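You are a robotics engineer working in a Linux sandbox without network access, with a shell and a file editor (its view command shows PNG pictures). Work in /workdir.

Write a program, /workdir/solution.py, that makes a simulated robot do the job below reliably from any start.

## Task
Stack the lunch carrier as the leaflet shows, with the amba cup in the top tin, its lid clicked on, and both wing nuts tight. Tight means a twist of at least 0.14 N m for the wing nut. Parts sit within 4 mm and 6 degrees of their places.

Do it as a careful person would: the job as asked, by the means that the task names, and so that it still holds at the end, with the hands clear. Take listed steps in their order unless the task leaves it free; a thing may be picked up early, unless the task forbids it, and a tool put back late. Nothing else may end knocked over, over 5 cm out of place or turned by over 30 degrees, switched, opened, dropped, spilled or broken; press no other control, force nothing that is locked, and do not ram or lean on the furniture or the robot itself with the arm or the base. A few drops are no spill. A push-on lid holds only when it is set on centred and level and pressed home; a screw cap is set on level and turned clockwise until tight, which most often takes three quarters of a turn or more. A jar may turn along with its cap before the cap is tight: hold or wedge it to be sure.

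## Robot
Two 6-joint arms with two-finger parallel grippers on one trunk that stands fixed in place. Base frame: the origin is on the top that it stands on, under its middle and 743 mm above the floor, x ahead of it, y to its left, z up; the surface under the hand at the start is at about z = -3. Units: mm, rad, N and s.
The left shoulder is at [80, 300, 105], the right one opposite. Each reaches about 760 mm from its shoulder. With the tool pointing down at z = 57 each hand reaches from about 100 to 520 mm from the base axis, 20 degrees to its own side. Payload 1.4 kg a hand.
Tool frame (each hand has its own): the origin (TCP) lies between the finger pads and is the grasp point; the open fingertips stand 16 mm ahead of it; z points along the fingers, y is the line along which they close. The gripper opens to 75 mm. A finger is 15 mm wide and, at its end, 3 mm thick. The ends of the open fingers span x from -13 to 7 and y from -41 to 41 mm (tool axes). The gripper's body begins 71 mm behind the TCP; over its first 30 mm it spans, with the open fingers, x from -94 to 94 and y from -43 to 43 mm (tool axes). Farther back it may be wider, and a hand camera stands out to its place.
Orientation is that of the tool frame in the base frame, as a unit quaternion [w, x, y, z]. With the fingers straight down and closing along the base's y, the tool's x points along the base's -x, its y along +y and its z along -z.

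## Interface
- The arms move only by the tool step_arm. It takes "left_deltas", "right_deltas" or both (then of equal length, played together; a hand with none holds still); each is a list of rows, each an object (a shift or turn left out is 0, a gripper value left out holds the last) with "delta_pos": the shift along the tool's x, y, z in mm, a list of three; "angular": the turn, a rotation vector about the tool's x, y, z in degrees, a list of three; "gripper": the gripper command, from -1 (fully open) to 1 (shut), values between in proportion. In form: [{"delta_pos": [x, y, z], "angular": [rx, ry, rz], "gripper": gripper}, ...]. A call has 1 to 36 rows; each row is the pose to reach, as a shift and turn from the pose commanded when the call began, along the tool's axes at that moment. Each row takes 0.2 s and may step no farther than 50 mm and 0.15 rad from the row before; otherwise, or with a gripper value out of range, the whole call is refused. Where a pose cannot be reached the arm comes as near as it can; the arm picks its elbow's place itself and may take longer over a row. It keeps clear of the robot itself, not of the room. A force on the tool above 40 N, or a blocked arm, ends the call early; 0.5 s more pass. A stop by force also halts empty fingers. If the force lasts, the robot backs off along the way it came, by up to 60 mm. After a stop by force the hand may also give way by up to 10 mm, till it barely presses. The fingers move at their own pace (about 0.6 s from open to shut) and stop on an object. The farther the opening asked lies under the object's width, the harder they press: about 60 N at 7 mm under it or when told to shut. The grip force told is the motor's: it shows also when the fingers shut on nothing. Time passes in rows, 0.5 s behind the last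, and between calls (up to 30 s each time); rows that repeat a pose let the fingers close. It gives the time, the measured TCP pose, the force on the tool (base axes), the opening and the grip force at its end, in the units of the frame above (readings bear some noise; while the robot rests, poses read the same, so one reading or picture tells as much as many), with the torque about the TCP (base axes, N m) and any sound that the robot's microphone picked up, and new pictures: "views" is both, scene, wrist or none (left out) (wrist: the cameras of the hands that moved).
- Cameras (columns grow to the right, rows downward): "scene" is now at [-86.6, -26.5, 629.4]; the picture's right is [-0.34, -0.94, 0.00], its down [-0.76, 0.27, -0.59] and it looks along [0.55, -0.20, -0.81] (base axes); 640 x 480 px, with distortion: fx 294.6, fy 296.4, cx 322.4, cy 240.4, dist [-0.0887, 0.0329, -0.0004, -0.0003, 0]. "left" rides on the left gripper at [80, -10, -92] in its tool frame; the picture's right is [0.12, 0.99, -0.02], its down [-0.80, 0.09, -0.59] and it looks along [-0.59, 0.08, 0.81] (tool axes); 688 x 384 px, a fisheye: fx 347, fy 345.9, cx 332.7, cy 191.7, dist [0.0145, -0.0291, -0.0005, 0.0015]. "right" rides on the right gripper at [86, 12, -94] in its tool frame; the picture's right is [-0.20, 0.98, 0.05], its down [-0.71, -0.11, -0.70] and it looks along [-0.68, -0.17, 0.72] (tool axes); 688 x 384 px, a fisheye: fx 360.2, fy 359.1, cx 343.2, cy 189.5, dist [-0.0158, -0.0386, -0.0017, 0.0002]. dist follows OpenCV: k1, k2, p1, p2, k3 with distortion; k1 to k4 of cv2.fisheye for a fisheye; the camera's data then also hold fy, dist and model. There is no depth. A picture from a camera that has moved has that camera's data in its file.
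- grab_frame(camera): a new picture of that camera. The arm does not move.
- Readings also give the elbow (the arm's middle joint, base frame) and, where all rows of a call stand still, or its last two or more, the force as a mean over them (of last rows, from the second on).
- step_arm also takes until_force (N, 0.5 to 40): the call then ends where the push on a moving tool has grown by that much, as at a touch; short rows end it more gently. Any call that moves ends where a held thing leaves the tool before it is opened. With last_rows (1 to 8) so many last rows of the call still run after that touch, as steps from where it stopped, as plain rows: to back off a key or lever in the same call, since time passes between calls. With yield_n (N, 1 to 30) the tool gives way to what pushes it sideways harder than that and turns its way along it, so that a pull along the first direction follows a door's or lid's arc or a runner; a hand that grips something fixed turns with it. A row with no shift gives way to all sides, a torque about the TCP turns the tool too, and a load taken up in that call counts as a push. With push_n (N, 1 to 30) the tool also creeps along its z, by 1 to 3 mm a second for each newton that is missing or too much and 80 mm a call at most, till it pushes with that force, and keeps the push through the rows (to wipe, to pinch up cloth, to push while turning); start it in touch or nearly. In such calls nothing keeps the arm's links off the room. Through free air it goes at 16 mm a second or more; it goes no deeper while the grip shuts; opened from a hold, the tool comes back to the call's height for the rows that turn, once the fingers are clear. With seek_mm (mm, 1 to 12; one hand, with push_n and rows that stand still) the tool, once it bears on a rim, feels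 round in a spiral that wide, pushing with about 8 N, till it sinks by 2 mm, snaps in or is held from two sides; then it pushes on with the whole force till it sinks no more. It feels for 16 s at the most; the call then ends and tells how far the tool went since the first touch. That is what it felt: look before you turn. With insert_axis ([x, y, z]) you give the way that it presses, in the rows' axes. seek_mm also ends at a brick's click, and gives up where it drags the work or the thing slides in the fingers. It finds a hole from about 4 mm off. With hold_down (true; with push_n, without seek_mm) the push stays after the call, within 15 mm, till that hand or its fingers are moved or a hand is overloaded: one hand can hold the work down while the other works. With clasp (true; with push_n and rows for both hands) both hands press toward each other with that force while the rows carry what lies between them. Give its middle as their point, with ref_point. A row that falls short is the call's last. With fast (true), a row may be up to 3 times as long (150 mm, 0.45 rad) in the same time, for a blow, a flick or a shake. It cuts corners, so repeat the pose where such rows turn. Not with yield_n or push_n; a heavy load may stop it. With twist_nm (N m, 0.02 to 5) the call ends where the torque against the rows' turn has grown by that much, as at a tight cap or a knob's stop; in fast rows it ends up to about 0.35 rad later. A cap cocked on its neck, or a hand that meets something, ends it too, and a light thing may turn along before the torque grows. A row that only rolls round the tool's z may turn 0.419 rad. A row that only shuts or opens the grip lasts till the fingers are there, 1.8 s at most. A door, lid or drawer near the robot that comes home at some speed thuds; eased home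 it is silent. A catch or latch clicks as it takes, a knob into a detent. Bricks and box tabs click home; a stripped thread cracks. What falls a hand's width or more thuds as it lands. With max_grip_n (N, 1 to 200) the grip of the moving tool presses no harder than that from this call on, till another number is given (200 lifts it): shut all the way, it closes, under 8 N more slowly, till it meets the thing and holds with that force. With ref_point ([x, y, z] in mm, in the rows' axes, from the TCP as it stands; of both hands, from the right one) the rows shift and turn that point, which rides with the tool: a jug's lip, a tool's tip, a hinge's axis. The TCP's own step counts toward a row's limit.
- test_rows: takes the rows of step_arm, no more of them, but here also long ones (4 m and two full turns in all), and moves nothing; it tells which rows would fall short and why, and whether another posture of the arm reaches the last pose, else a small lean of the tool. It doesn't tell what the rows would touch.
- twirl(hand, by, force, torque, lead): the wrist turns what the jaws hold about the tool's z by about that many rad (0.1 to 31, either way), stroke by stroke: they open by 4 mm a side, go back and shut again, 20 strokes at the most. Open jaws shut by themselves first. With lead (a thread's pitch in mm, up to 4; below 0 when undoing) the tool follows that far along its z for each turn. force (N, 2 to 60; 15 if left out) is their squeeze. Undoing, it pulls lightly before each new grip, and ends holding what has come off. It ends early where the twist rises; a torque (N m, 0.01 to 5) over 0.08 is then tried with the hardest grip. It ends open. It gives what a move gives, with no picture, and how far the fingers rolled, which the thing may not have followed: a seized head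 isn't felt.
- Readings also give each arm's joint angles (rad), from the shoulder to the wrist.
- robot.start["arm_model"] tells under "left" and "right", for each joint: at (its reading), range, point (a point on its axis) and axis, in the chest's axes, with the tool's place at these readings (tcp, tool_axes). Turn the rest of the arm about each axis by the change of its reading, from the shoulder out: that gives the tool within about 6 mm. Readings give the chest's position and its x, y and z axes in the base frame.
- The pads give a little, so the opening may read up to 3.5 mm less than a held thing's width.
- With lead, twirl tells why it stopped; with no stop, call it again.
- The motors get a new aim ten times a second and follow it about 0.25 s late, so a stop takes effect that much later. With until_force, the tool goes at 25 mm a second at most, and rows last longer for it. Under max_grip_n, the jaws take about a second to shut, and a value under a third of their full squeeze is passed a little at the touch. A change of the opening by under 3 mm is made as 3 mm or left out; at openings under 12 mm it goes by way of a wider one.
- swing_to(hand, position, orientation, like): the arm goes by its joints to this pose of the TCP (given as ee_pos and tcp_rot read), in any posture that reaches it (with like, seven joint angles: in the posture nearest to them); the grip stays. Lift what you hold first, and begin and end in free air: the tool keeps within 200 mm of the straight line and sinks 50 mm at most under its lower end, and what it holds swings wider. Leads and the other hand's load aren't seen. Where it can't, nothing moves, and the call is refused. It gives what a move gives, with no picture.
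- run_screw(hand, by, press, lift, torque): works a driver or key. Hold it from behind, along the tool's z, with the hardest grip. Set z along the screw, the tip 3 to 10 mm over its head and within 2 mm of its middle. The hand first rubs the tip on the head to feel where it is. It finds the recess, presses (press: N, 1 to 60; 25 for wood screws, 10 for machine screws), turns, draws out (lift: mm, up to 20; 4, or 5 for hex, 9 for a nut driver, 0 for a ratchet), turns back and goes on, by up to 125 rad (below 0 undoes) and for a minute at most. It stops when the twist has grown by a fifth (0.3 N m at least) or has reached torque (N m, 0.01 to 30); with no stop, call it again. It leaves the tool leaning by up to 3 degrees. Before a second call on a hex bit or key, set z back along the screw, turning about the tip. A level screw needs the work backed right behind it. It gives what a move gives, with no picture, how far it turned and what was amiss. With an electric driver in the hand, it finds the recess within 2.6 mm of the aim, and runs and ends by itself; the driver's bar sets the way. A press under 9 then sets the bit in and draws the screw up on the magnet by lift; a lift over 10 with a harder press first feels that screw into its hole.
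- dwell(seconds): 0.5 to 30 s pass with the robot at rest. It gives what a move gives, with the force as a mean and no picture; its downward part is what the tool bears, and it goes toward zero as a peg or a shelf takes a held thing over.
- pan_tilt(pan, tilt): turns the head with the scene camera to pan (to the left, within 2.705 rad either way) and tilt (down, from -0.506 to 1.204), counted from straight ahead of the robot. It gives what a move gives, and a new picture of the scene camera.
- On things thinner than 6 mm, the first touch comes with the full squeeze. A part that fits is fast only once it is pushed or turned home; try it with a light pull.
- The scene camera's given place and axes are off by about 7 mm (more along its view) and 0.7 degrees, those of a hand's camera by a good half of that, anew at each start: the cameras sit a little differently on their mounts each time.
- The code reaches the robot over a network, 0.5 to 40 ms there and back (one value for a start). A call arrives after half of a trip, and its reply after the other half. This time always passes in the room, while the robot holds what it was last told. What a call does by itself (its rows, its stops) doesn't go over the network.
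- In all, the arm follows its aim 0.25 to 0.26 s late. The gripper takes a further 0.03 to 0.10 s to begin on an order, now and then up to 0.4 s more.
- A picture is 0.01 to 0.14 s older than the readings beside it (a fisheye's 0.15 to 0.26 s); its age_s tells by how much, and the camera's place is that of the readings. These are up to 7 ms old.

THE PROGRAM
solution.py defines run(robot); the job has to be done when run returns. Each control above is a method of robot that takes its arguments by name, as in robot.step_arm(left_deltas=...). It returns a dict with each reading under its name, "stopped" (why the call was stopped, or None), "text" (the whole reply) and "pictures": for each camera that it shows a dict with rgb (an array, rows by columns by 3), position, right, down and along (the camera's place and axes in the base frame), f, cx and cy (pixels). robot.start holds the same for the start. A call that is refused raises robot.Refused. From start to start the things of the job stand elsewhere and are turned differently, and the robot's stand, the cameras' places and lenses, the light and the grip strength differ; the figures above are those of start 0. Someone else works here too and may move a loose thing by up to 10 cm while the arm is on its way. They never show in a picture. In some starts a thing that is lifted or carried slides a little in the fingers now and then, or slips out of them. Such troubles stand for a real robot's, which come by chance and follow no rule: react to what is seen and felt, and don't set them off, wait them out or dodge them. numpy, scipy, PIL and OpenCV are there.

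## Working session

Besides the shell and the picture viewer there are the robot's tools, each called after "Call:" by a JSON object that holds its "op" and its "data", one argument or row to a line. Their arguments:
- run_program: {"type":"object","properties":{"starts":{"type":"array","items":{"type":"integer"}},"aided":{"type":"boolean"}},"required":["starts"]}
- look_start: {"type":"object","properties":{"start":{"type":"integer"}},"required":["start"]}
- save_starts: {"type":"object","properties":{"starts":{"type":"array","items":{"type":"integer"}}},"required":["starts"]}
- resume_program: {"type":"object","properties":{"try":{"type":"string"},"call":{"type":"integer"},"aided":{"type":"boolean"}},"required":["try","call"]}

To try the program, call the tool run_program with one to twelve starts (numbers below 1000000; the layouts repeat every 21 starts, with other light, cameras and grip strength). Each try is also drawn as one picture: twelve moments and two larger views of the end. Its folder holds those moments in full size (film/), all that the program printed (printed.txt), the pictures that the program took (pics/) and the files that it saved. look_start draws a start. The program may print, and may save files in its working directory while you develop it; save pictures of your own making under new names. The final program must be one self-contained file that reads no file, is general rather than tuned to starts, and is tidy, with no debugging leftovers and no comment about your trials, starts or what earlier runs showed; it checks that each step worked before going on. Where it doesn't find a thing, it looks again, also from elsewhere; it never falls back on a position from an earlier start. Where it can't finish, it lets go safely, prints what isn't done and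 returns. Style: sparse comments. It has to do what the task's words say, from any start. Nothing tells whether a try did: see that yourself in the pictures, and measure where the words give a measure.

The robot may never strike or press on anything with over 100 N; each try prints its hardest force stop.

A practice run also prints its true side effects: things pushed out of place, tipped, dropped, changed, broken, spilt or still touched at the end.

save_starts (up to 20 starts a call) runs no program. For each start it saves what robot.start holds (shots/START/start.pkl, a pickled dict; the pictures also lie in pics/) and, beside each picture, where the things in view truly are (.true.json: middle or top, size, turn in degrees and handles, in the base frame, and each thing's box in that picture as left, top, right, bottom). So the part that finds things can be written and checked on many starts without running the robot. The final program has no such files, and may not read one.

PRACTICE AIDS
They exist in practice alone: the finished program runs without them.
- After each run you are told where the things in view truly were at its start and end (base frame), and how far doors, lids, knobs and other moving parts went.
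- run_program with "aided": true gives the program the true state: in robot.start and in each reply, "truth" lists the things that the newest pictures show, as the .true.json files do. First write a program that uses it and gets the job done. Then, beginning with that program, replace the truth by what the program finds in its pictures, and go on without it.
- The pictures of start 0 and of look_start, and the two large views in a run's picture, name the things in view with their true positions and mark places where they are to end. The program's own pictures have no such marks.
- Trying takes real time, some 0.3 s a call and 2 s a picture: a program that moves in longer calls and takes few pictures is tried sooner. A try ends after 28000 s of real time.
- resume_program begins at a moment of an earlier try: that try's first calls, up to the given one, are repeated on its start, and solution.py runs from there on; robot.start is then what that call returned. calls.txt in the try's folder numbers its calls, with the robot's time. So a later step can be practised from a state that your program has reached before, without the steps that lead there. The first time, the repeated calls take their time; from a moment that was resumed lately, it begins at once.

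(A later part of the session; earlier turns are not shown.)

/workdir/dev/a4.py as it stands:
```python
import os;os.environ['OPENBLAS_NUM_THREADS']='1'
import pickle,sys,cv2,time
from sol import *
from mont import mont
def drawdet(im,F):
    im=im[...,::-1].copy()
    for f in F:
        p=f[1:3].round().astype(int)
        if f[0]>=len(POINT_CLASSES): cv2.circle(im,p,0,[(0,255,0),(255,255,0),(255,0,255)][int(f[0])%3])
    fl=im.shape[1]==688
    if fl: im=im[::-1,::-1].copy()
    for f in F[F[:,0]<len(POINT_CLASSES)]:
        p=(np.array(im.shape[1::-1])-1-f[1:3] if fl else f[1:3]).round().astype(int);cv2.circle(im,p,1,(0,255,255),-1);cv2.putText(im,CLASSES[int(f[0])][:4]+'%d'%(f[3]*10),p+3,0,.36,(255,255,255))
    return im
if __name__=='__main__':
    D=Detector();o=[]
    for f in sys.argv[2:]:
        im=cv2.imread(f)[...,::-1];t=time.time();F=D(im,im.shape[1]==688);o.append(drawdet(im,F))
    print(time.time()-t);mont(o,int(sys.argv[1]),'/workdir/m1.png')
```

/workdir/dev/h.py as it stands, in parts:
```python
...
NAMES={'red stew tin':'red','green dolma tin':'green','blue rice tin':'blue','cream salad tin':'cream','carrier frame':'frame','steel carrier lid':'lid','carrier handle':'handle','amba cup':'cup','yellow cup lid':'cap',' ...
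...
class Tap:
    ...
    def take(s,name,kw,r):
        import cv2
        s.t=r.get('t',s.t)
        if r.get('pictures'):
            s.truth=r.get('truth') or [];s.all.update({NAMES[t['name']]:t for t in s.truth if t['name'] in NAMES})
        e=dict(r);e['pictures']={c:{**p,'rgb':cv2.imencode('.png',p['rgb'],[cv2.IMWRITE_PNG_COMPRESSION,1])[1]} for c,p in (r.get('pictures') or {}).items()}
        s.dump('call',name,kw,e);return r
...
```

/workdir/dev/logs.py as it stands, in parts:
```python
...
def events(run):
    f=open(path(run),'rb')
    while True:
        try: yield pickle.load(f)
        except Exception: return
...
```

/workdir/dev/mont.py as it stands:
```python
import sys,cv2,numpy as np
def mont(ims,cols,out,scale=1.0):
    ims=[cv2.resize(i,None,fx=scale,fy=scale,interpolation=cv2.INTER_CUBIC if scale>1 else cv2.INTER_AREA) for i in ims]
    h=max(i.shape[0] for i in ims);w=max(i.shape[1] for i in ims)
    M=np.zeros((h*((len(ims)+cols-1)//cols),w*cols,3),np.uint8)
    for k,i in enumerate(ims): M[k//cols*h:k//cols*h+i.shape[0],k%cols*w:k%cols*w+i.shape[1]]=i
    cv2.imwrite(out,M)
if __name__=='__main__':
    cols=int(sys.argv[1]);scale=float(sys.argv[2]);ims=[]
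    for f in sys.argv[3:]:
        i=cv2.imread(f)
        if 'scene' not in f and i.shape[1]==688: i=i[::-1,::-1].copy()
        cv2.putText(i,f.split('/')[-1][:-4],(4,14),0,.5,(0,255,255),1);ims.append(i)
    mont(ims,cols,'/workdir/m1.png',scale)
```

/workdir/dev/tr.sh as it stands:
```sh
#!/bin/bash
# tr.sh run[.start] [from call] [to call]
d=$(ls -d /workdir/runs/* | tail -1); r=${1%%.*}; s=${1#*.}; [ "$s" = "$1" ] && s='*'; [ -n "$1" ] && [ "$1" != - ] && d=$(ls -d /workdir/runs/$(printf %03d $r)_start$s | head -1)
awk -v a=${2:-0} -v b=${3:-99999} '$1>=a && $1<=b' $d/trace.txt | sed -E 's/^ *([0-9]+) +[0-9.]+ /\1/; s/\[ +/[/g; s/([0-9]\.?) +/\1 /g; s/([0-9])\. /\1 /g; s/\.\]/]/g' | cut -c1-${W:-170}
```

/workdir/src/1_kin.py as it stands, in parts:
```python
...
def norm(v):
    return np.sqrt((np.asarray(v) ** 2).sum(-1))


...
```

```bash
cd /workdir/dev; cat geo.py; cat train.py
```

```text
"""Part models in design mm (origin: bottom centre) and a ray caster."""
import numpy as np,cv2
from kin import *
from scipy.spatial import ConvexHull
F4=np.float32
class Rev:
    def __init__(s,prof,mats,T=np.eye(4),smooth=False):
        s.p=np.array(prof,float);s.m=[mats]*(len(prof)-1) if isinstance(mats,str) else mats;s.T=T;s.Ti=inv(T)
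        z=(s.p[:,1].min()+s.p[:,1].max())/2;s.c=apply(T,[0,0,z]);s.r=np.hypot(s.p[:,0],s.p[:,1]-z).max()+.01
    def hit(s,o,d):
        o=apply(s.Ti,o);d=d@s.T[:3,:3].astype(F4)
        t0=(-(d@o.astype(F4)));O=o.astype(F4)+t0[:,None]*d
        ox,oy,oz=O.T.copy();dx,dy,dz=d.T.copy();A=dx*dx+dy*dy;B=ox*dx+oy*dy;C=ox*ox+oy*oy
        best=np.full(len(d),np.inf,F4);seg=np.zeros(len(d),np.int16)
        with np.errstate(all='ignore'):
            for i,((r0,z0),(r1,z1)) in enumerate(zip(s.p.tolist(),s.p[1:].tolist())):
                if abs(z1-z0)<1e-6:
                    t=(z0-oz)/dz;rr=(ox+t*dx)**2+(oy+t*dy)**2;ok=(rr>=min(r0,r1)**2)&(rr<=max(r0,r1)**2)&(dz*(r1-r0)>0)
                else:
                    k=(r1-r0)/(z1-z0);e=r0+k*(oz-z0);a=A-k*k*dz*dz;b=B-k*dz*e;c=C-e*e
                    t=(-b-(1 if z1>z0 else -1)*np.sqrt(b*b-a*c))/a;z=oz+t*dz;ok=(z>=min(z0,z1))&(z<=max(z0,z1))
                ok&=(t<best)&(t>-t0);best=np.where(ok,t,best);seg[ok]=i
        j=np.nonzero(best<1e9)[0];P=O[j]+best[j,None]*d[j];sg=seg[j];e=np.diff(s.p,axis=0);e/=np.linalg.norm(e,axis=1,keepdims=True)
        n=np.c_[P[:,:2]/(np.hypot(P[:,0],P[:,1])[:,None]+1e-6)*e[sg,1:],-e[sg,0]]
        return j,best[j]+t0[j],n@s.T[:3,:3].T,sg
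class Hull:
    def __init__(s,pts,mat):
        s.pts=pts=np.array(pts,float);e=ConvexHull(pts).equations;s.e=e[np.unique(e.round(4),axis=0,return_index=True)[1]].astype(F4);s.m=[mat]*len(s.e)
        s.c=(pts.min(0)+pts.max(0))/2;s.r=np.linalg.norm(pts-s.c,axis=1).max()+.01
    def hit(s,o,d):
        tin=np.full(len(d),1e-3,F4);tout=np.full(len(d),np.inf,F4);f=np.full(len(d),-1,np.int16);den=s.e[:,:3]@d.T;num=-(s.e[:,:3]@o+s.e[:,3]).astype(F4)
        with np.errstate(all='ignore'):
            for i in range(len(s.e)):
                t=num[i]/den[i];ent=den[i]<0;m=ent&(t>tin);tin=np.where(m,t,tin);f[m]=i;tout=np.where(ent,tout,np.minimum(tout,t))
        j=np.nonzero((tin<tout)&(f>=0))[0];return j,tin[j],s.e[f[j],:3],f[j]
class Ell:
    def __init__(s,c,rad,yaw,mat): s.c=np.array(c,float);s.r=max(rad);s.M=(rot(2,yaw)/np.array(rad));s.m=[mat]
    def hit(s,o,d):
        o=(o-s.c)@s.M;d=d@s.M;a=(d*d).sum(1);b=d@o;q=b*b-a*(o@o-1);j=np.nonzero(q>0)[0];t=(-b[j]-np.sqrt(q[j]))/a[j];n=(o+t[:,None]*d[j])@s.M.T
        return j,t,n/np.linalg.norm(n,axis=1,keepdims=True),np.zeros(len(j),int)
def box(lo,hi,mat,T=np.eye(4)): return Hull(apply(T,[[x,y,z] for x in(lo[0],hi[0]) for y in(lo[1],hi[1]) for z in(lo[2],hi[2])]),mat)
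def along(a,b):
    a,b=np.array(a,float),np.array(b,float);z=(b-a)/np.linalg.norm(b-a);x=np.cross(z,[.13,.7,.21]);x/=np.linalg.norm(x);return pose(a,np.stack([x,np.cross(z,x),z],1)),np.linalg.norm(b-a)
def cyl(a,b,r,mat):
    T,L=along(a,b);return Rev([(0,0),(r,0),(r,L),(0,L)],mat,T)
def ring(ri,ro,z0,z1,mat,x,ch=.01): return Rev([(ri+ch,z0),(ro,z0),(ro,z1),(ri,z1),(ri,z0+ch),(ri+ch,z0)],mat,pose([x,0,0]))
def circle(r,z,n=96,x=0):
    a=np.arange(n+1)*2*np.pi/n;return np.c_[x+r*np.cos(a),r*np.sin(a),np.full(n+1,z)]
TINS=['red','green','blue','cream']
POINTS=TINS+['ear','tip','foot','frame','knob','eye','gripend','grip','cup','cap','well','nut','wing','hub','finger','block','corner']
CURVES=['rim','rod','plate','cuprim','capedge','board']
G=dict(ear_x=67,ear_z=31.5,rim_r=54.7,rim_z=45.6,rod_h=220.7,base_h=6,well_z=14,lid_z=4.6,eye_z=2,grip_z=43,grip_y=32,cup_r=20.2,cap_h=9.4,wing_x=12,wing_z=15)
def build(kind,rng=None,g=G):
    """-> primitives, points [(class, position, probe points, size)], curves [(class, polyline, tolerance)]"""
    J=(lambda a:rng.uniform(-a,a)) if rng is not None else (lambda a:0.);P=[];K=[];C=[];ex=g['ear_x']
    if kind in TINS:
        fz=dict(red=28,green=24,blue=27,cream=11)[kind]+J(3);ri=53+J(.3);b=43.6+J(.5);ro=56.3+J(.2);fh=3+J(.7)
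        P.append(Rev([(0,0),(50.5,0),(52,fh),(55,fh),(56,fh+1),(56,b),(ro,b+.01),(ro,45.3),(55.5,46),(ri+.7,46),(ri,45.3),(ri,b+.6),(ri,fz),(0,fz)],[kind]*5+['rim']*6+['inner','food_'+kind]))
        ez=g['ear_z']+J(1.5);eh=3.5+J(.5);hr=4.5+J(.4);er=11.5+J(.3)
        for s in(1,-1):
            P+=[ring(hr,er,ez-eh,ez+eh,'steel',s*ex,abs(J(1.2))+.01),box((min(s*55,s*60),-6.5,ez-eh+.1),(max(s*55,s*60),6.5,ez+eh-.05),'steel')]
            K.append(('ear',[s*ex,0,ez],np.r_[circle(9,ez+eh,8,s*ex)[1:]],12))
        K.append((kind,[0,0,g['rim_z']],np.r_[circle(54.7,46,10)[1:],circle(48,fz+.1,8)[1:]],56));C.append(('rim',circle(g['rim_r'],g['rim_z']),2.2))
        if kind=='cream':
            wz=g['well_z']+J(1.5);P[0]=Rev(P[0].p.tolist()[:-1]+[(25.5,fz),(25.5,wz-.7),(24.8,wz),(23.3,wz),(22,wz-3),(22,6),(0,6)],P[0].m+['steel']*5+['inner'])
            K.append(('well',[0,0,wz],circle(24.2,wz,10)[1:],25))
        if rng is not None:
            if kind=='green':
                a=rng.uniform(0,6.3)
                for i in range(8): P.append(Ell(rot(2,a)@[(i%4-1.5)*17+J(2),(i//4-.5)*36+J(4),fz+2],(7,15,7),a+J(.4),rng.choice(['dolma','dolma','carrot'])))
            for i in range(dict(red=11,cream=22,blue=9,green=0)[kind]):
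                a=rng.uniform(0,6.3);r=rng.uniform(31,47) if kind=='cream' else 40*rng.random()**.5
                P.append(Ell([r*np.cos(a),r*np.sin(a),fz+1],dict(red=(4,12,4),cream=(4.2,4.2,3.5),blue=(2,3.5,2))[kind],rng.uniform(0,3),dict(red='okra',blue='raisin',cream=rng.choice(['tomato','cuke','cuke']))[kind]))
    elif kind=='frame':
        h=g['base_h'];H=g['rod_h'];r=2.8+J(.25);th=H-17.5+J(2);w=11+J(1)
        P+=[Rev([(0,0),(60,0),(60,h-.6),(59.4,h),(0,h)],'steel'),box((-78,-w,0),(78,w,h-.1),'steel')]
        for s in(1,-1):
            zs=np.linspace(h,th,6);x=pose([s*ex,0,0])
            P+=[Rev([(r,a),(r,b)],'rod',x) for a,b in zip(zs,zs[1:])]+[Rev([(r,th),(r+J(.1),H-.9),(r-.8,H),(0,H)],['thread','thread','steel'],x)]
            K+=[('tip',[s*ex,0,H],[[s*ex,0,H-z] for z in(0,1,2.5)],4),('foot',[s*ex,0,h],[[s*ex,0,h+1],[s*ex+5,6,h],[s*ex-5,-6,h],[s*ex+5,-6,h],[s*ex-5,6,h]],8)]
            C.append(('rod',np.linspace([s*ex,0,h+3],[s*ex,0,H-2],110),4.5))
        K.append(('frame',[0,0,h],np.r_[circle(50,h,8)[1:],circle(25,h,6)[1:]],60));C.append(('plate',circle(59.7,h-.3),1.2))
    elif kind=='lid':
        z=g['lid_z'];kz=14+J(1);k0=12+J(.6);k1=13.2+J(.4)
        P+=[Rev([(0,2),(49,2),(49,0),(51,0),(52,3),(56,3),(56,z),(45,z+3),(32,z+6.2),(20,kz-1),(k0,kz),(k1,29.2),(k1-.8,30),(0,30)],['steel']*6+['dome']*4+['knob']*3)]
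        K.append(('knob',[0,0,30],np.r_[circle(9,30,6)[1:],circle(44,z+3.3,8)[1:]],30));C.append(('plate',circle(56,z),1.8))
    elif kind=='handle':
        t=2*g['eye_z'];gz=g['grip_z'];gy=g['grip_y'];w=8.5+J(.6);r=2.8+J(.2);hr=4.4+J(.3);py=42+J(.7)
        P+=[box((-59,-w,0),(59,w,t),'steel'),box((-7+J(.6),-48,0),(7,48,t-.3),'steel')]
        gr=8+J(.3);P.append(Rev([(0,-gy),(gr-1.6,-gy),(gr-.4,-gy/2),(gr,0),(gr-.4,gy/2),(gr-1.6,gy),(0,gy)],'wood',pose([0,0,gz],rot(0,np.pi/2))))
        for s in(1,-1):
            P+=[ring(hr,11.5,0,t+.05,'steel',s*ex),cyl((0,s*py,t-1),(0,s*py,gz-5),r,'rod'),cyl((0,s*(py+.2),gz-6),(0,s*(py-4.5),gz-.3),r,'rod'),cyl((0,s*(py-3.5),gz-.5),(0,s*gy,gz),r,'rod')]
            K+=[('eye',[s*ex,0,t/2],circle(9,t,8,s*ex)[1:],12),('gripend',[0,s*gy,gz],[[0,s*(gy-d),gz] for d in(0,4,8)],9)]
        K.append(('grip',[0,0,gz],[[0,y,gz] for y in np.linspace(-28,28,7)]+[[x,0,t] for x in(-50,-30,30,50)],40))
    elif kind=='cup':
        fz=21+J(1.5);P.append(Rev([(0,0),(20,0),(21,1),(21,26.6),(20.6,27),(19.3,27),(19.2,fz),(0,fz)],['cupwall']*3+['steel']*2+['cupwall','amba']))
        K.append(('cup',[0,0,27],circle(20.2,27,12)[1:],21));C.append(('cuprim',circle(g['cup_r'],27,64),1.5))
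    elif kind=='cap':
        h=g['cap_h'];P.append(Rev([(0,h-2),(21.3,h-2),(22,0),(24.5,0),(24.5,h-.6),(23.9,h),(0,h)],'yellow'))
        K.append(('cap',[0,0,h],np.r_[circle(20,h,10)[1:],circle(24.5,3,6)[1:]],24));C.append(('capedge',circle(24.3,h-.2,64),1.2))
    elif kind=='nut':
        r=6.6+J(.2);h=10+J(.4);P.append(Rev([(4.2,0),(r,0),(r,h),(3,h),(3,1.3),(4.2,0)],'brass'));t=1.7+J(.2)
        o=np.array([(5.5,2.5),(11.8,4.4),(16,15.5),(15.4,17.4),(11.5,18.4),(9.2,18),(5.5,11)])+[[J(.3),J(.3)] for _ in range(7)]
        for s in(1,-1):
            P.append(Hull([[s*x,y,z] for x,z in o for y in(-t,t)],'brass'));K.append(('wing',[s*g['wing_x'],0,g['wing_z']],[[s*x,0,z] for x,z in((12,15),(9,13),(11,17),(12,9),(14.5,15))],6))
        K+=[('nut',[0,0,8],[[0,0,5],[0,0,9],[10,0,12],[-10,0,12],[12,0,16],[-12,0,16]],16),('hub',[0,0,0],[[0,0,3],[4,0,1],[-4,0,1],[0,4,1],[0,-4,1]],7)]
    elif kind=='block':
        P.append(box((-55,-22,-11),(55,22,11),'blockwood'))
        for s in(1,-1): K.append(('block',[s*44,0,0],[[s*x,0,0] for x in(52,42,32)],24))
    return P,K,C
def finger(s,gap,rng=None):
    J=(lambda a:rng.uniform(-a,a)) if rng is not None else (lambda a:0.)
    f=lambda pts:Hull([[x,s*(y+gap/2),z] for x,y,z in pts],'dark')
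    return [f([(6.7,0,15),(5.7,0,16),(-3.7,0,16),(-5,0,15),(6,2.6,15.5),(-4,2.6,15.5),(7,0,-22),(-43,0,-22),(7,8.5,-22),(-10,10,-22),(-42,6,-22)]),
            f([(7,0,-22),(-43,0,-22),(7,8.5,-22),(-10,10,-22),(-42,6,-22),(7,2,-58),(-82,2,-58),(7,23,-58),(-20,24,-58),(-82,24,-58)]),box((-84,min(s*(2+gap/2),s*(24+gap/2)),-67),(7,max(s*(2+gap/2),s*(24+gap/2)),-58),'dark')]
def hand_model(gap,M,own):
    P=finger(1,gap)+finger(-1,gap)+[box((-90,-42,-90),(-4,42,-72),'dark'),box((-4,-22+gap*0,-82),(7,42,-68),'dark'),box((-94,-14,-112),(-74,16,-90),'dark'),cyl((-44,0,-90),(-44,0,-200),29,'dark')]
    if not own: P+=[box((-13,-13,-25),(13,13,0),'dark',M),cyl((-20,0,-122),apply(M,[0,0,-16]),5.5,'dark')]
    K=[('finger',[1,s*(gap/2+1.3),15.5],[[1,s*(gap/2+1.3),z] for z in(15,12,8)],4) for s in(1,-1)]
    return P,K,[]
def arm_model(h,q):
    L=links(h,q);b=arm_base(h);A=lambda i,p:apply(L[i],p)
    return [box(b+[-40,-100,-112],b+[40,100,-92],'dark'),cyl(b-[0,0,95],b-[0,0,45],38,'dark'),box((-35,-38,-45),(35,38,40),'dark',pose(L[0][:3,3],rot(2,q[0]))),
      box((-24,-28,35),(24,28,225),'white',L[0]),cyl(A(0,(0,-42,264)),A(0,(0,42,264)),34,'dark'),box((-30,-36,-10),(60,36,85),'dark',L[1]),box((55,-24,38),(215,24,84),'white',L[1]),
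      cyl(A(1,(245,-36,60)),A(1,(245,36,60)),31,'dark'),box((15,-30,-60),(42,30,10),'dark',L[2]),cyl(A(2,(36,0,-74)),A(2,(90,0,-74)),30,'dark')],[],[]
class Thing:
    def __init__(s,name,model,T,k=1.):
        s.name=name;s.P,s.K,s.C=model;s.T=T;s.k=k;s.Ti=inv(T)
        c=np.array([p.c for p in s.P]);r=np.array([p.r for p in s.P]);s.c=((c-r[:,None]).min(0)+(c+r[:,None]).max(0))/2;s.r=(np.linalg.norm(c-s.c,axis=1)+r).max()
    def world(s,p): return apply(s.T,np.asarray(p,float)*s.k)
def cull(o,d,c,r):
    v=c-o;n=np.linalg.norm(v)
    return np.arange(len(d)) if n<=r else np.nonzero(d@(v/n).astype(F4)>np.sqrt(1-(r/n)**2))[0]
def cast(things,o,D,mats=None):
    """-> depth, normal, thing index, material index, surface id"""
    N=len(D);Z=np.full(N,np.inf,F4);Nn=np.zeros((N,3),F4);TI=np.full(N,-1,np.int16);MI=np.zeros(N,np.int16);SI=np.zeros(N,np.int32);sid=0
    for ti,t in enumerate(things):
        a=cull(o,D,t.world(t.c),t.r*t.k)
        if not len(a): sid+=64*len(t.P);continue
        oo=apply(t.Ti,o)/t.k;R=t.T[:3,:3].astype(F4);d=D[a]@R
        for p in t.P:
            sid+=64;b=cull(oo,d,p.c,p.r)
            if not len(b): continue
            j,z,n,sg=p.hit(oo,d[b]);j=a[b[j]];z=z*t.k;m=(z<Z[j])&(z>1);j=j[m];Z[j]=z[m];TI[j]=ti
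            if mats is not None:
                Nn[j]=n[m]@R.T;MI[j]=np.array([mats.setdefault(x,len(mats)) for x in p.m])[sg[m]];SI[j]=sid+sg[m]
    return Z,Nn,TI,MI,SI
def labels(things,lens,T,shape):
    """Keypoints [class, u, v, seen share, size px] and curve samples [class, u, v, seen, next-is-joined, size px]."""
    o=T[:3,3];Q=[];own=[];tol=[]
    for ti,t in enumerate(things):
        for c,p,probe,size in t.K: Q.append(t.world(probe));own+=[ti]*len(probe);tol+=[dict(gripend=12,grip=12,block=45,nut=12,hub=12,tip=4.5,finger=8,foot=5,wing=7,ear=14,eye=12,cap=30).get(c,2.5)]*len(probe)
        for c,p,tl in t.C: Q.append(t.world(p));own+=[ti]*len(p);tol+=[tl]*len(p)
    Q=np.concatenate(Q);v=Q-o;dist=np.linalg.norm(v,axis=1);D=(v/dist[:,None]).astype(F4);Z,_,TI,_,_=cast(things,o,D)
    slant=np.clip(1/np.sqrt(np.maximum(1-D[:,2]**2,1e-3)),1,3);Ti=inv(T);pc=apply(Ti,Q);uv=lens.pixel(pc)
    front=pc[:,2]/dist>(.45 if lens.fish else .5);ins=front&(uv>-1).all(1)&(uv<shape[::-1]).all(1)
    if lens.fish: ins&=pc[:,2]/dist>np.cos(1.03)
    seen=(Z>dist-np.where(TI==own,np.array(tol)*slant,1.))&ins;K=[];C=[];i=0
    for t in things:
        for c,p,probe,size in t.K:
            n=len(probe);pp=apply(Ti,t.world(p));u=lens.pixel(pp)
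            if front[i:i+n].any() and pp[2]>.4*np.linalg.norm(pp): K.append([POINTS.index(c),*u,seen[i:i+n].mean(),size*t.k*lens.f[0]/np.linalg.norm(pp)])
            i+=n
        for c,p,tl in t.C:
            n=len(p);j=np.ones(n);j[-1]=0;j[:-1]*=front[i+1:i+n];C.append(np.c_[np.full(n,CURVES.index(c)),uv[i:i+n],seen[i:i+n],j,lens.f[0]/dist[i:i+n]][front[i:i+n]]);i+=n
    return np.array(K,F4).reshape(-1,5),np.concatenate(C+[np.zeros((0,6))]).astype(F4)
import os;os.environ['OPENBLAS_NUM_THREADS']='1'
import sys,glob,pickle,time,cv2,multiprocessing as mp
from net import *
from scipy.spatial import cKDTree
cv2.setNumThreads(1)
WD=float(os.environ.get("WD",.2));EVERY=float(os.environ.get("EVERY",240))
MH=int(os.environ.get('MH',1));OW=float(os.environ.get('OW',1))
BN=int(os.environ.get('BN',0));HL=float(os.environ.get('HL',1));MB=8 if BN else 4
N=192;n=N//4;CELL=np.stack(np.meshgrid(np.arange(n),np.arange(n)),-1).reshape(-1,2)*4+1.5
PW=np.array([1.5,1.5,1.5,1.5,1.5,2,1,1.5,2,2,1,1,2,2,2,2.5,1.5,2.5,.25,.5,.3])
def targets(K,C):
    t=np.zeros((n*n,NO),F4);w=np.ones((n*n,NO),F4);w[:,NP:]=.3;O=[np.zeros((0,5))]
    K=K[(K[:,3]>.1)&(K[:,1:3]>-25).all(1)&(K[:,1:3]<N+25).all(1)]
    for c in np.unique(K[:,0]).astype(int):
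        k=K[K[:,0]==c];sg=np.clip(.12*k[:,4],2.2,7);v=k[:,None,1:3]-CELL;d=np.sqrt((v*v).sum(-1));pos=(k[:,3]>.35)&(k[:,1:3]>-1).all(1)&(k[:,1:3]<N).all(1)
        if (~pos).any(): w[(d[~pos]<np.where(k[:,3]==.25,np.maximum(k[:,4],8),2.6*sg)[~pos,None]).any(0),c]=0
        if pos.any():
            v,d,sg=v[pos],d[pos],sg[pos];i=d.argmin(0);a=np.arange(n*n);dd=d[i,a];s=sg[i];t[:,c]=np.exp(-np.maximum(dd-1.2,0)**2/2/s**2);m=dd<2.5*s;w[m,c]=(2.2/s[m])**1.3
            j=np.nonzero(dd<np.maximum(4.2,1.2*s))[0];O.append(np.c_[j,np.full(len(j),c),v[i[j],j],1.6/np.maximum(np.bincount(i[j])[i[j]],3)])
    if len(C)>1:
        ins=((C[:,1:3]>-40)&(C[:,1:3]<N+40)).all(1);j=np.nonzero((C[:-1,4]>0)&(C[:-1,0]==C[1:,0])&(ins[:-1]|ins[1:])&(C[:-1,3]+C[1:,3]>0))[0]
        for c in np.unique(C[j,0]).astype(int):
            i=j[C[j,0]==c];a=C[i,1:3];e=C[i+1,1:3]-a;L=np.linalg.norm(e,axis=1)+1e-6;m=np.minimum(L//2+1,40).astype(int);r=np.repeat(np.arange(len(i)),m)
            P=a[r]+e[r]*((np.arange(len(r))-np.repeat(np.cumsum(m)-m,m)+.5)/m[r])[:,None];d,q=cKDTree(P).query(CELL,distance_upper_bound=7);x=np.nonzero(d<7)[0];q=q[x];u=(e/L[:,None])[r[q]]
            v=P[q]-CELL[x];al=(v*u).sum(1);v-=u*np.clip(al,-1.2,1.2)[:,None];d=np.linalg.norm(v,axis=1);good=(C[i,3]+C[i+1,3]==2)[r[q]]
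            t[x,NP+c]=np.exp(-np.maximum(d-1,0)**2/2/1.9**2);w[x[~good],NP+c]=0;g=good&(d<3.3);O.append(np.c_[x[g],np.full(g.sum(),NP+c),v[g],np.full(g.sum(),.05)])
    return t,w,np.concatenate(O)
class Feed:
    def __init__(s,seed,real):
        s.rng=np.random.default_rng(seed);s.real=real;s.buf=[];s.t=0;z=s.rng.normal(size=(600,600,3)).astype(F4);s.noise=[]
        for b in(.01,.5,.8,1.2):
            for mono in(0,.6,1.5):
                x=cv2.GaussianBlur(z+mono*z[::-1,::-1,:1],(0,0),b);s.noise.append(x/x.std())
    def fill(s):
        rng=s.rng;U=rng.uniform
        if time.time()>s.t: s.files=[glob.glob('/tmp/data/%s/*.lab'%d) for d in('syn','real')];s.t=time.time()+120
        real=len(s.files[1])>0 and rng.random()<s.real;f=s.files[int(real)];f=f[rng.integers(len(f))]
        try: K,C=pickle.load(open(f,'rb'));im=np.load(f[:-3]+'npy')
        except Exception: return
        H,W=im.shape[:2];mean=im[::4,::4].mean();vis=K[(K[:,3]>.35)&(K[:,1:3]>0).all(1)&(K[:,1:3]<[W,H]).all(1)]
        for _ in range(3):
            if len(vis) and rng.random()<.85: p=PW[vis[:,0].astype(int)]*np.clip(vis[:,4]/8,.6,2);c=vis[rng.choice(len(vis),p=p/p.sum()),1:3]+U(-75,75,2)
            else: c=U(0,1,2)*[W,H]
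            c=np.clip(c,70,[W-70,H-70]);z=np.exp(U(-.25,.25));a=(np.pi if W==688 else 0)+(rng.normal()*.2 if rng.random()<.75 or W==640 else U(0,6.3))
            A=z*np.array([[np.cos(a),-np.sin(a)],[np.sin(a),np.cos(a)]])*[rng.choice([-1,1]),1]
            if rng.random()<.3: A=np.diag([rng.choice([-1.,1]),-1 if W==688 else 1]);z=1
            b=(N-1)/2-A@c
            if z==1: b=b.round()
            x=cv2.warpAffine(im,np.c_[A,b],(N,N),flags=cv2.INTER_CUBIC).astype(F4);q=.5 if real else 1
            sat=U(1-.4*q,1.2);x=cv2.transform(x/F4(mean),((sat*np.eye(3)+(1-sat)/3+rng.normal(size=(3,3))*.015)*np.exp(rng.normal(size=(3,1))*.045)).astype(F4))
            x=cv2.pow(np.maximum(x,0),float(np.exp(rng.normal()*.16*q)));x*=cv2.resize(np.exp(rng.normal(size=(5,5))*U(0,.14*q)).astype(F4),(N,N),interpolation=cv2.INTER_CUBIC)[...,None]
            m=mean*np.exp(rng.normal()*.2*q);hz=U(0,.12*q);x=(x*F4(1-hz)+F4(hz))*F4(m)
            if not real or rng.random()<.4: x=cv2.GaussianBlur(x,(0,0),U(.25,1.2*q+.1))
            if not real or rng.random()<.5: i,j=rng.integers(400,size=2);x+=s.noise[rng.integers(12)][i:i+N,j:j+N]*F4(U(.6,2.3)**2*q)
            if rng.random()<.5*q: x+=(x-cv2.GaussianBlur(x,(0,0),U(.8,1.8)))*F4(U(0,1))
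            x=np.clip(x,0,255).astype(np.uint8);k=K.copy();k[:,1:3]=K[:,1:3]@A.T+b;k[:,4]*=z;cc=C.copy();cc[:,1:3]=C[:,1:3]@A.T+b
            s.buf.append((x,m*np.exp(rng.normal()*.08),k,cc))
    def get(s):
        while len(s.buf)<200: s.fill()
        x,m,k,c=s.buf.pop(s.rng.integers(len(s.buf)));return (2*np.sqrt(x.astype(F4)/F4(m+5))-2,*targets(k,c))
def ns(g):
    x=g/(np.linalg.norm(g)+1e-9);tr=x.shape[0]>x.shape[1]
    if tr: x=x.T
    for _ in range(5): a=x@x.T;x=3.4445*x+(-4.775*a+2.0315*a@a)@x
    return x.T if tr else x
def quantise(flat,levels):
    """-> integer codes and one step per column"""
    out={}
    for nm,w in views(flat).items():
        st=(np.sqrt((w[:-1]**2).mean(0))/(levels*(1 if w.size>9000 else 4))+1e-5).astype(np.float16);out[nm]=(np.clip(np.round(w[:-1]/st),-127,127),st)
    return out
def work(i,arrs,name,secs,lr0,real,t0,levels):
    flat,mom,var=[np.frombuffer(a,F4) for a in arrs];loc=flat.copy();net=Net(loc,BN);feed=Feed([i,int(t0)],real);g=np.zeros(SIZE,F4);D=views(g);W=views(flat);M=views(mom);V=views(var);acc=np.zeros(8);step=0;last=time.time();gn=None
    while (x:=(time.time()-t0)/secs)<1:
        loc[:]=flat;g[:]=0;B=2 if x<.15 else 4 if x<.75 else 6
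        if levels:
            for nm,(q,st) in quantise(loc,levels).items(): net.W[nm][:-1]=q*st
        for _ in range(B*4//MB):
            im,t,w,O=zip(*[feed.get() for _ in range(MB)]);o=net.forward(np.stack(im));t=np.concatenate(t);w=np.concatenate(w);O=np.concatenate([a+[k*n*n,0,0,0,0] for k,a in enumerate(O)])
            p=1/(1+np.exp(-np.clip(o,-20,20)));e=p-t;dh=w*e*(np.abs(e)+.08)*F4(2.5);cell,cls=O[:,0].astype(int),O[:,1].astype(int);y=net.offsets(cell,cls)
            er=y[:,:2]*3-O[:,2:4];r=np.sqrt((er*er).sum(1)+.02);b=np.exp(np.clip(y[:,2],-3,3));ww=O[:,4]/np.clip(b,.35,3)**.5
            do=np.c_[ww[:,None]*er/r[:,None]*1.5,O[:,4]*np.clip(1-r/b,-4,1)*.4];net.backward(dh,cell,cls,(OW*do).astype(F4),D);pt=cls<NP;l=w*e*e
            acc+=[l[:,:NP].sum(),(w*t*t)[:,:NP].sum(),l[:,NP:].sum(),(w*t*t)[:,NP:].sum(),(r*O[:,4])[pt].sum(),O[pt,4].sum(),r[~pt].sum(),(~pt).sum()]
        step+=1;g/=B;nr=np.linalg.norm(g);gn=nr if gn is None else .97*gn+.03*min(nr,3*gn);g*=min(1,1.5*gn/nr)/gn;lr=lr0*min(1,step/100,(1-x)/.7+.01);mom*=.93;mom+=.07*g;var*=.99;var+=.01*g*g
        for nm,w in W.items():
            ad=M[nm]/(np.sqrt(V[nm]/(1-.99**(2*step)))+1e-8)
            if MH or nm not in('heat','off'): ad[:-1]=ns(.93*M[nm][:-1]+.07*D[nm][:-1])*(.2*max(w.shape)**.5)
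            w[:-1]*=1-lr*(WD if nm not in("heat","off","h") else WD/5);ad[-1]*=2 if BN else .5;ad*=HL if nm in('heat','off','h') else 1;w-=F4(lr)*ad
        if i==0 and time.time()>last+EVERY: last=time.time();print('%.2f step %d heat %.3f curve %.3f pt %.2f cv %.2f'%(x,step,*(acc[::2]/acc[1::2])),flush=True);acc[:]=0;np.save('/workdir/nets/'+name+'_raw',flat);np.save('/workdir/nets/'+name,net.folded() if BN else flat)
    if i==0: np.save('/workdir/nets/'+name+'_raw',flat);np.save('/workdir/nets/'+name,net.folded() if BN else flat)
if __name__=='__main__':
    name,start,secs,lr,real,procs=sys.argv[1:7];levels=float(sys.argv[7]) if len(sys.argv)>7 else 0
    arrs=[mp.RawArray('f',SIZE) for _ in range(3)];flat=np.frombuffer(arrs[0],F4)
    if start=='-': init(flat)
    else: flat[:]=np.load('/workdir/nets/%s.npy'%start)
    P=[mp.Process(target=work,args=(i,arrs,name,float(secs),float(lr),float(real),time.time(),levels)) for i in range(int(procs))]
    [p.start() for p in P];[p.join() for p in P]
```

```bash
cd /workdir/dev; cat > jumps.py <<'E'
"""jumps.py RUN.START...: things that moved while not in a hand"""
from logs import *
from h import NAMES
for run in sys.argv[1:]:
    last={};n=-1;held=set();ee={}
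    for e in events(run):
        if e[0]=='n': n=e[1]
        if e[0]=='see':
            for k,p in e[2]['parent'].items():
                if p in SIDE: last.pop(k.split()[-1],None)
        if e[0]!='call': continue
        n+=1;r=e[3];now={}
        if not r.get('pictures'): continue
        for t in r.get('truth') or []: now.setdefault(NAMES.get(t['name'],t['name']),[]).append(t)
        for k,ts in now.items():
            if k not in PARTS and k!='board': continue
            if k=='nut' and len(ts)<2: continue
            if k in last:
                for t in ts:
                    o=min(last[k][1],key=lambda o:norm(np.subtract(o['centre'],t['centre'])));d=norm(np.subtract(o['centre'],t['centre']))
                    if d>float(os.environ.get('D',8)): print(run,k,'calls %d-%d'%(last[k][0],n),o['centre'],o['yaw'],o['tilt'],'->',t['centre'],t['yaw'],t['tilt'])
            last[k]=n,ts
E
python3 jumps.py 24.1 24.4 24.12 17.4 20.5 20.21; ls /tmp/data/logs
```

```text
24.1 red calls 47-50 [410.0, -407.0, 16.0] -77.0 0 -> [331.0, -407.0, 16.0] -76.0 0
013_start0.pkl
014_start0.pkl
015_start0.pkl
016_start0.pkl
017_start21.pkl
017_start4.pkl
017_start42.pkl
018_start4.pkl
019_start4.pkl
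020_start21.pkl
020_start5.pkl
021_start5.pkl
022_start5.pkl
023_start5.pkl
024_start1.pkl
024_start12.pkl
024_start4.pkl
```

```bash
cd /workdir/dev; ./tr.sh 24.1 29 56 | cut -c1-140; python3 view.py 24.1 3 - 30 47 50
```

```text
29..see scene frame:4.1 red:3.5 green:3.8 blue:3.6 cream:4.1 handl:2.7 cap:1.2 block:1.0 nut:1.8 lid:2.3 | cream[0.1 0.5 0.4 -0.1] cup[-0.1 
29CHECKPOINT
29insert cup right
29.present cup right
29..best_turn cup right T[400 -139 0]/-89 A(24, 4, 4) (0,3.79,27.6)
29.. -> T[0 0 0]/29
29..travel right T[399 -137 85]/136
30..watch right [[400 -139.5 7.8]] A(4, 4, 4) (0.7,1.2)
30...travel left T[459 4 143]/-156 75
32..see right frame:2.2 red:1.0 cream:2.6 cup:0.7 nut:1.5 secon:1.7 | cream[-0 0.3 0.4 -0.1] cup[-0.1 0.1 -0.1 0 ]
33..see left frame:0.8 cream:2.4 handl:0.4 cap:1.4 | cream[0.1 0.2 0.3 -0.1] cup[-0.1 0.1 -0.1 0 ]
33..slide right T[398 -137 43]/135 mm=6 learn=True
34 -> fn
34.align cup right fn 0.8
35..see right frame:0.4 red:0.3 cream:2.0 cup:1.6 cap:0.5 nut:1.3 secon:1.1 | cream[0.2 0.2 0.4 -0.1] cup[-0.4 -0.2 -0.1 0 ]
36..see left cream:2.1 handl:0.3 | cream[0.2 0.2 0.3 -0 ] cup[-0.4 -0.2 -0.1 0 ]
36..nudge right [1.5 -1.5 -2.3 -0 0 -0 ] [398.7 -138.2 14.2] [0.5 0.5 1.5 0 0 0.2]
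38..see right frame:0.5 cream:2.0 cup:1.6 cap:0.3 nut:1.3 secon:0.3 | cream[0.2 0.2 0.4 -0 ] cup[-0 0.1 -0.2 0 ]
39..see left frame:0.2 cream:1.8 handl:0.4 | cream[0.3 0.2 0.4 0 ] cup[-0 0.1 -0.2 0 ]
39.slide right T[398 -137 28]/133 mm=3
41.see right cream:2.1 cup:1.6 nut:1.1 | cream[0.2 0.2 0.3 -0.1] cup[0.1 0 0.2 0 ]
42.see left frame:0.5 cream:2.2 handl:0.5 | cream[0.3 0.2 0.3 -0.1] cup[0.1 0 0.2 0 ]
42.release cup right cream
43..jaws right 53.8
44.. -> 54.1
44.back_off cup right
44..slide right T[398 -136 70]/133
46.see right frame:2.0 cream:2.1 cup:2.6 cap:1.8 nut:1.4 secon:1.3 | cream[0.2 0.2 0.3 -0.1] cup[-0.1 0.3 -0.2 0 ]
47.see left cream:2.2 cup:1.0 handl:0.5 cap:0.8 | cream[0.2 0.2 0.3 -0 ] cup[0.1 0.4 -0.3 0 ]
47CHECKPOINT
47take cap
47.best_grip cap {}
47 -> (right,T[3 -2 18]/-29)
47.pick cap right T[3 -2 18]/-29
47..park left
47...travel left T[250 480 230]/-137 rest=1
48..travel right T[452 -256 62]/174 64.4
50..see right cream:1.6 cap:2.5 | cup[0.1 0.3 -0.3 0 ] cap[0.3 0.3 0 0 ]
50..slide right T[441 -262 34]/173
52..see right cream:2.1 cup:0.6 cap:2.5 | cup[0.1 0.1 -0.6 0 ] cap[0.3 -0 0.1 0 ]
52..slide right T[441 -262 22]/170
54..see right cream:2.5 cup:0.3 cap:2.4 | cup[0.2 0.1 -0.6 0 ] cap[0.3 -0.1 0.1 0 ]
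54..close_in right fn (right)
54...slide right T[441 -262 12]/167 5 learn=True
56...see right cream:1.3 cap:2.4 | cup[0.2 0.1 -0.6 0 ] cap[0.2 -0.2 0.1 0 ]
56..jaws right 0 max_grip_n=20
```

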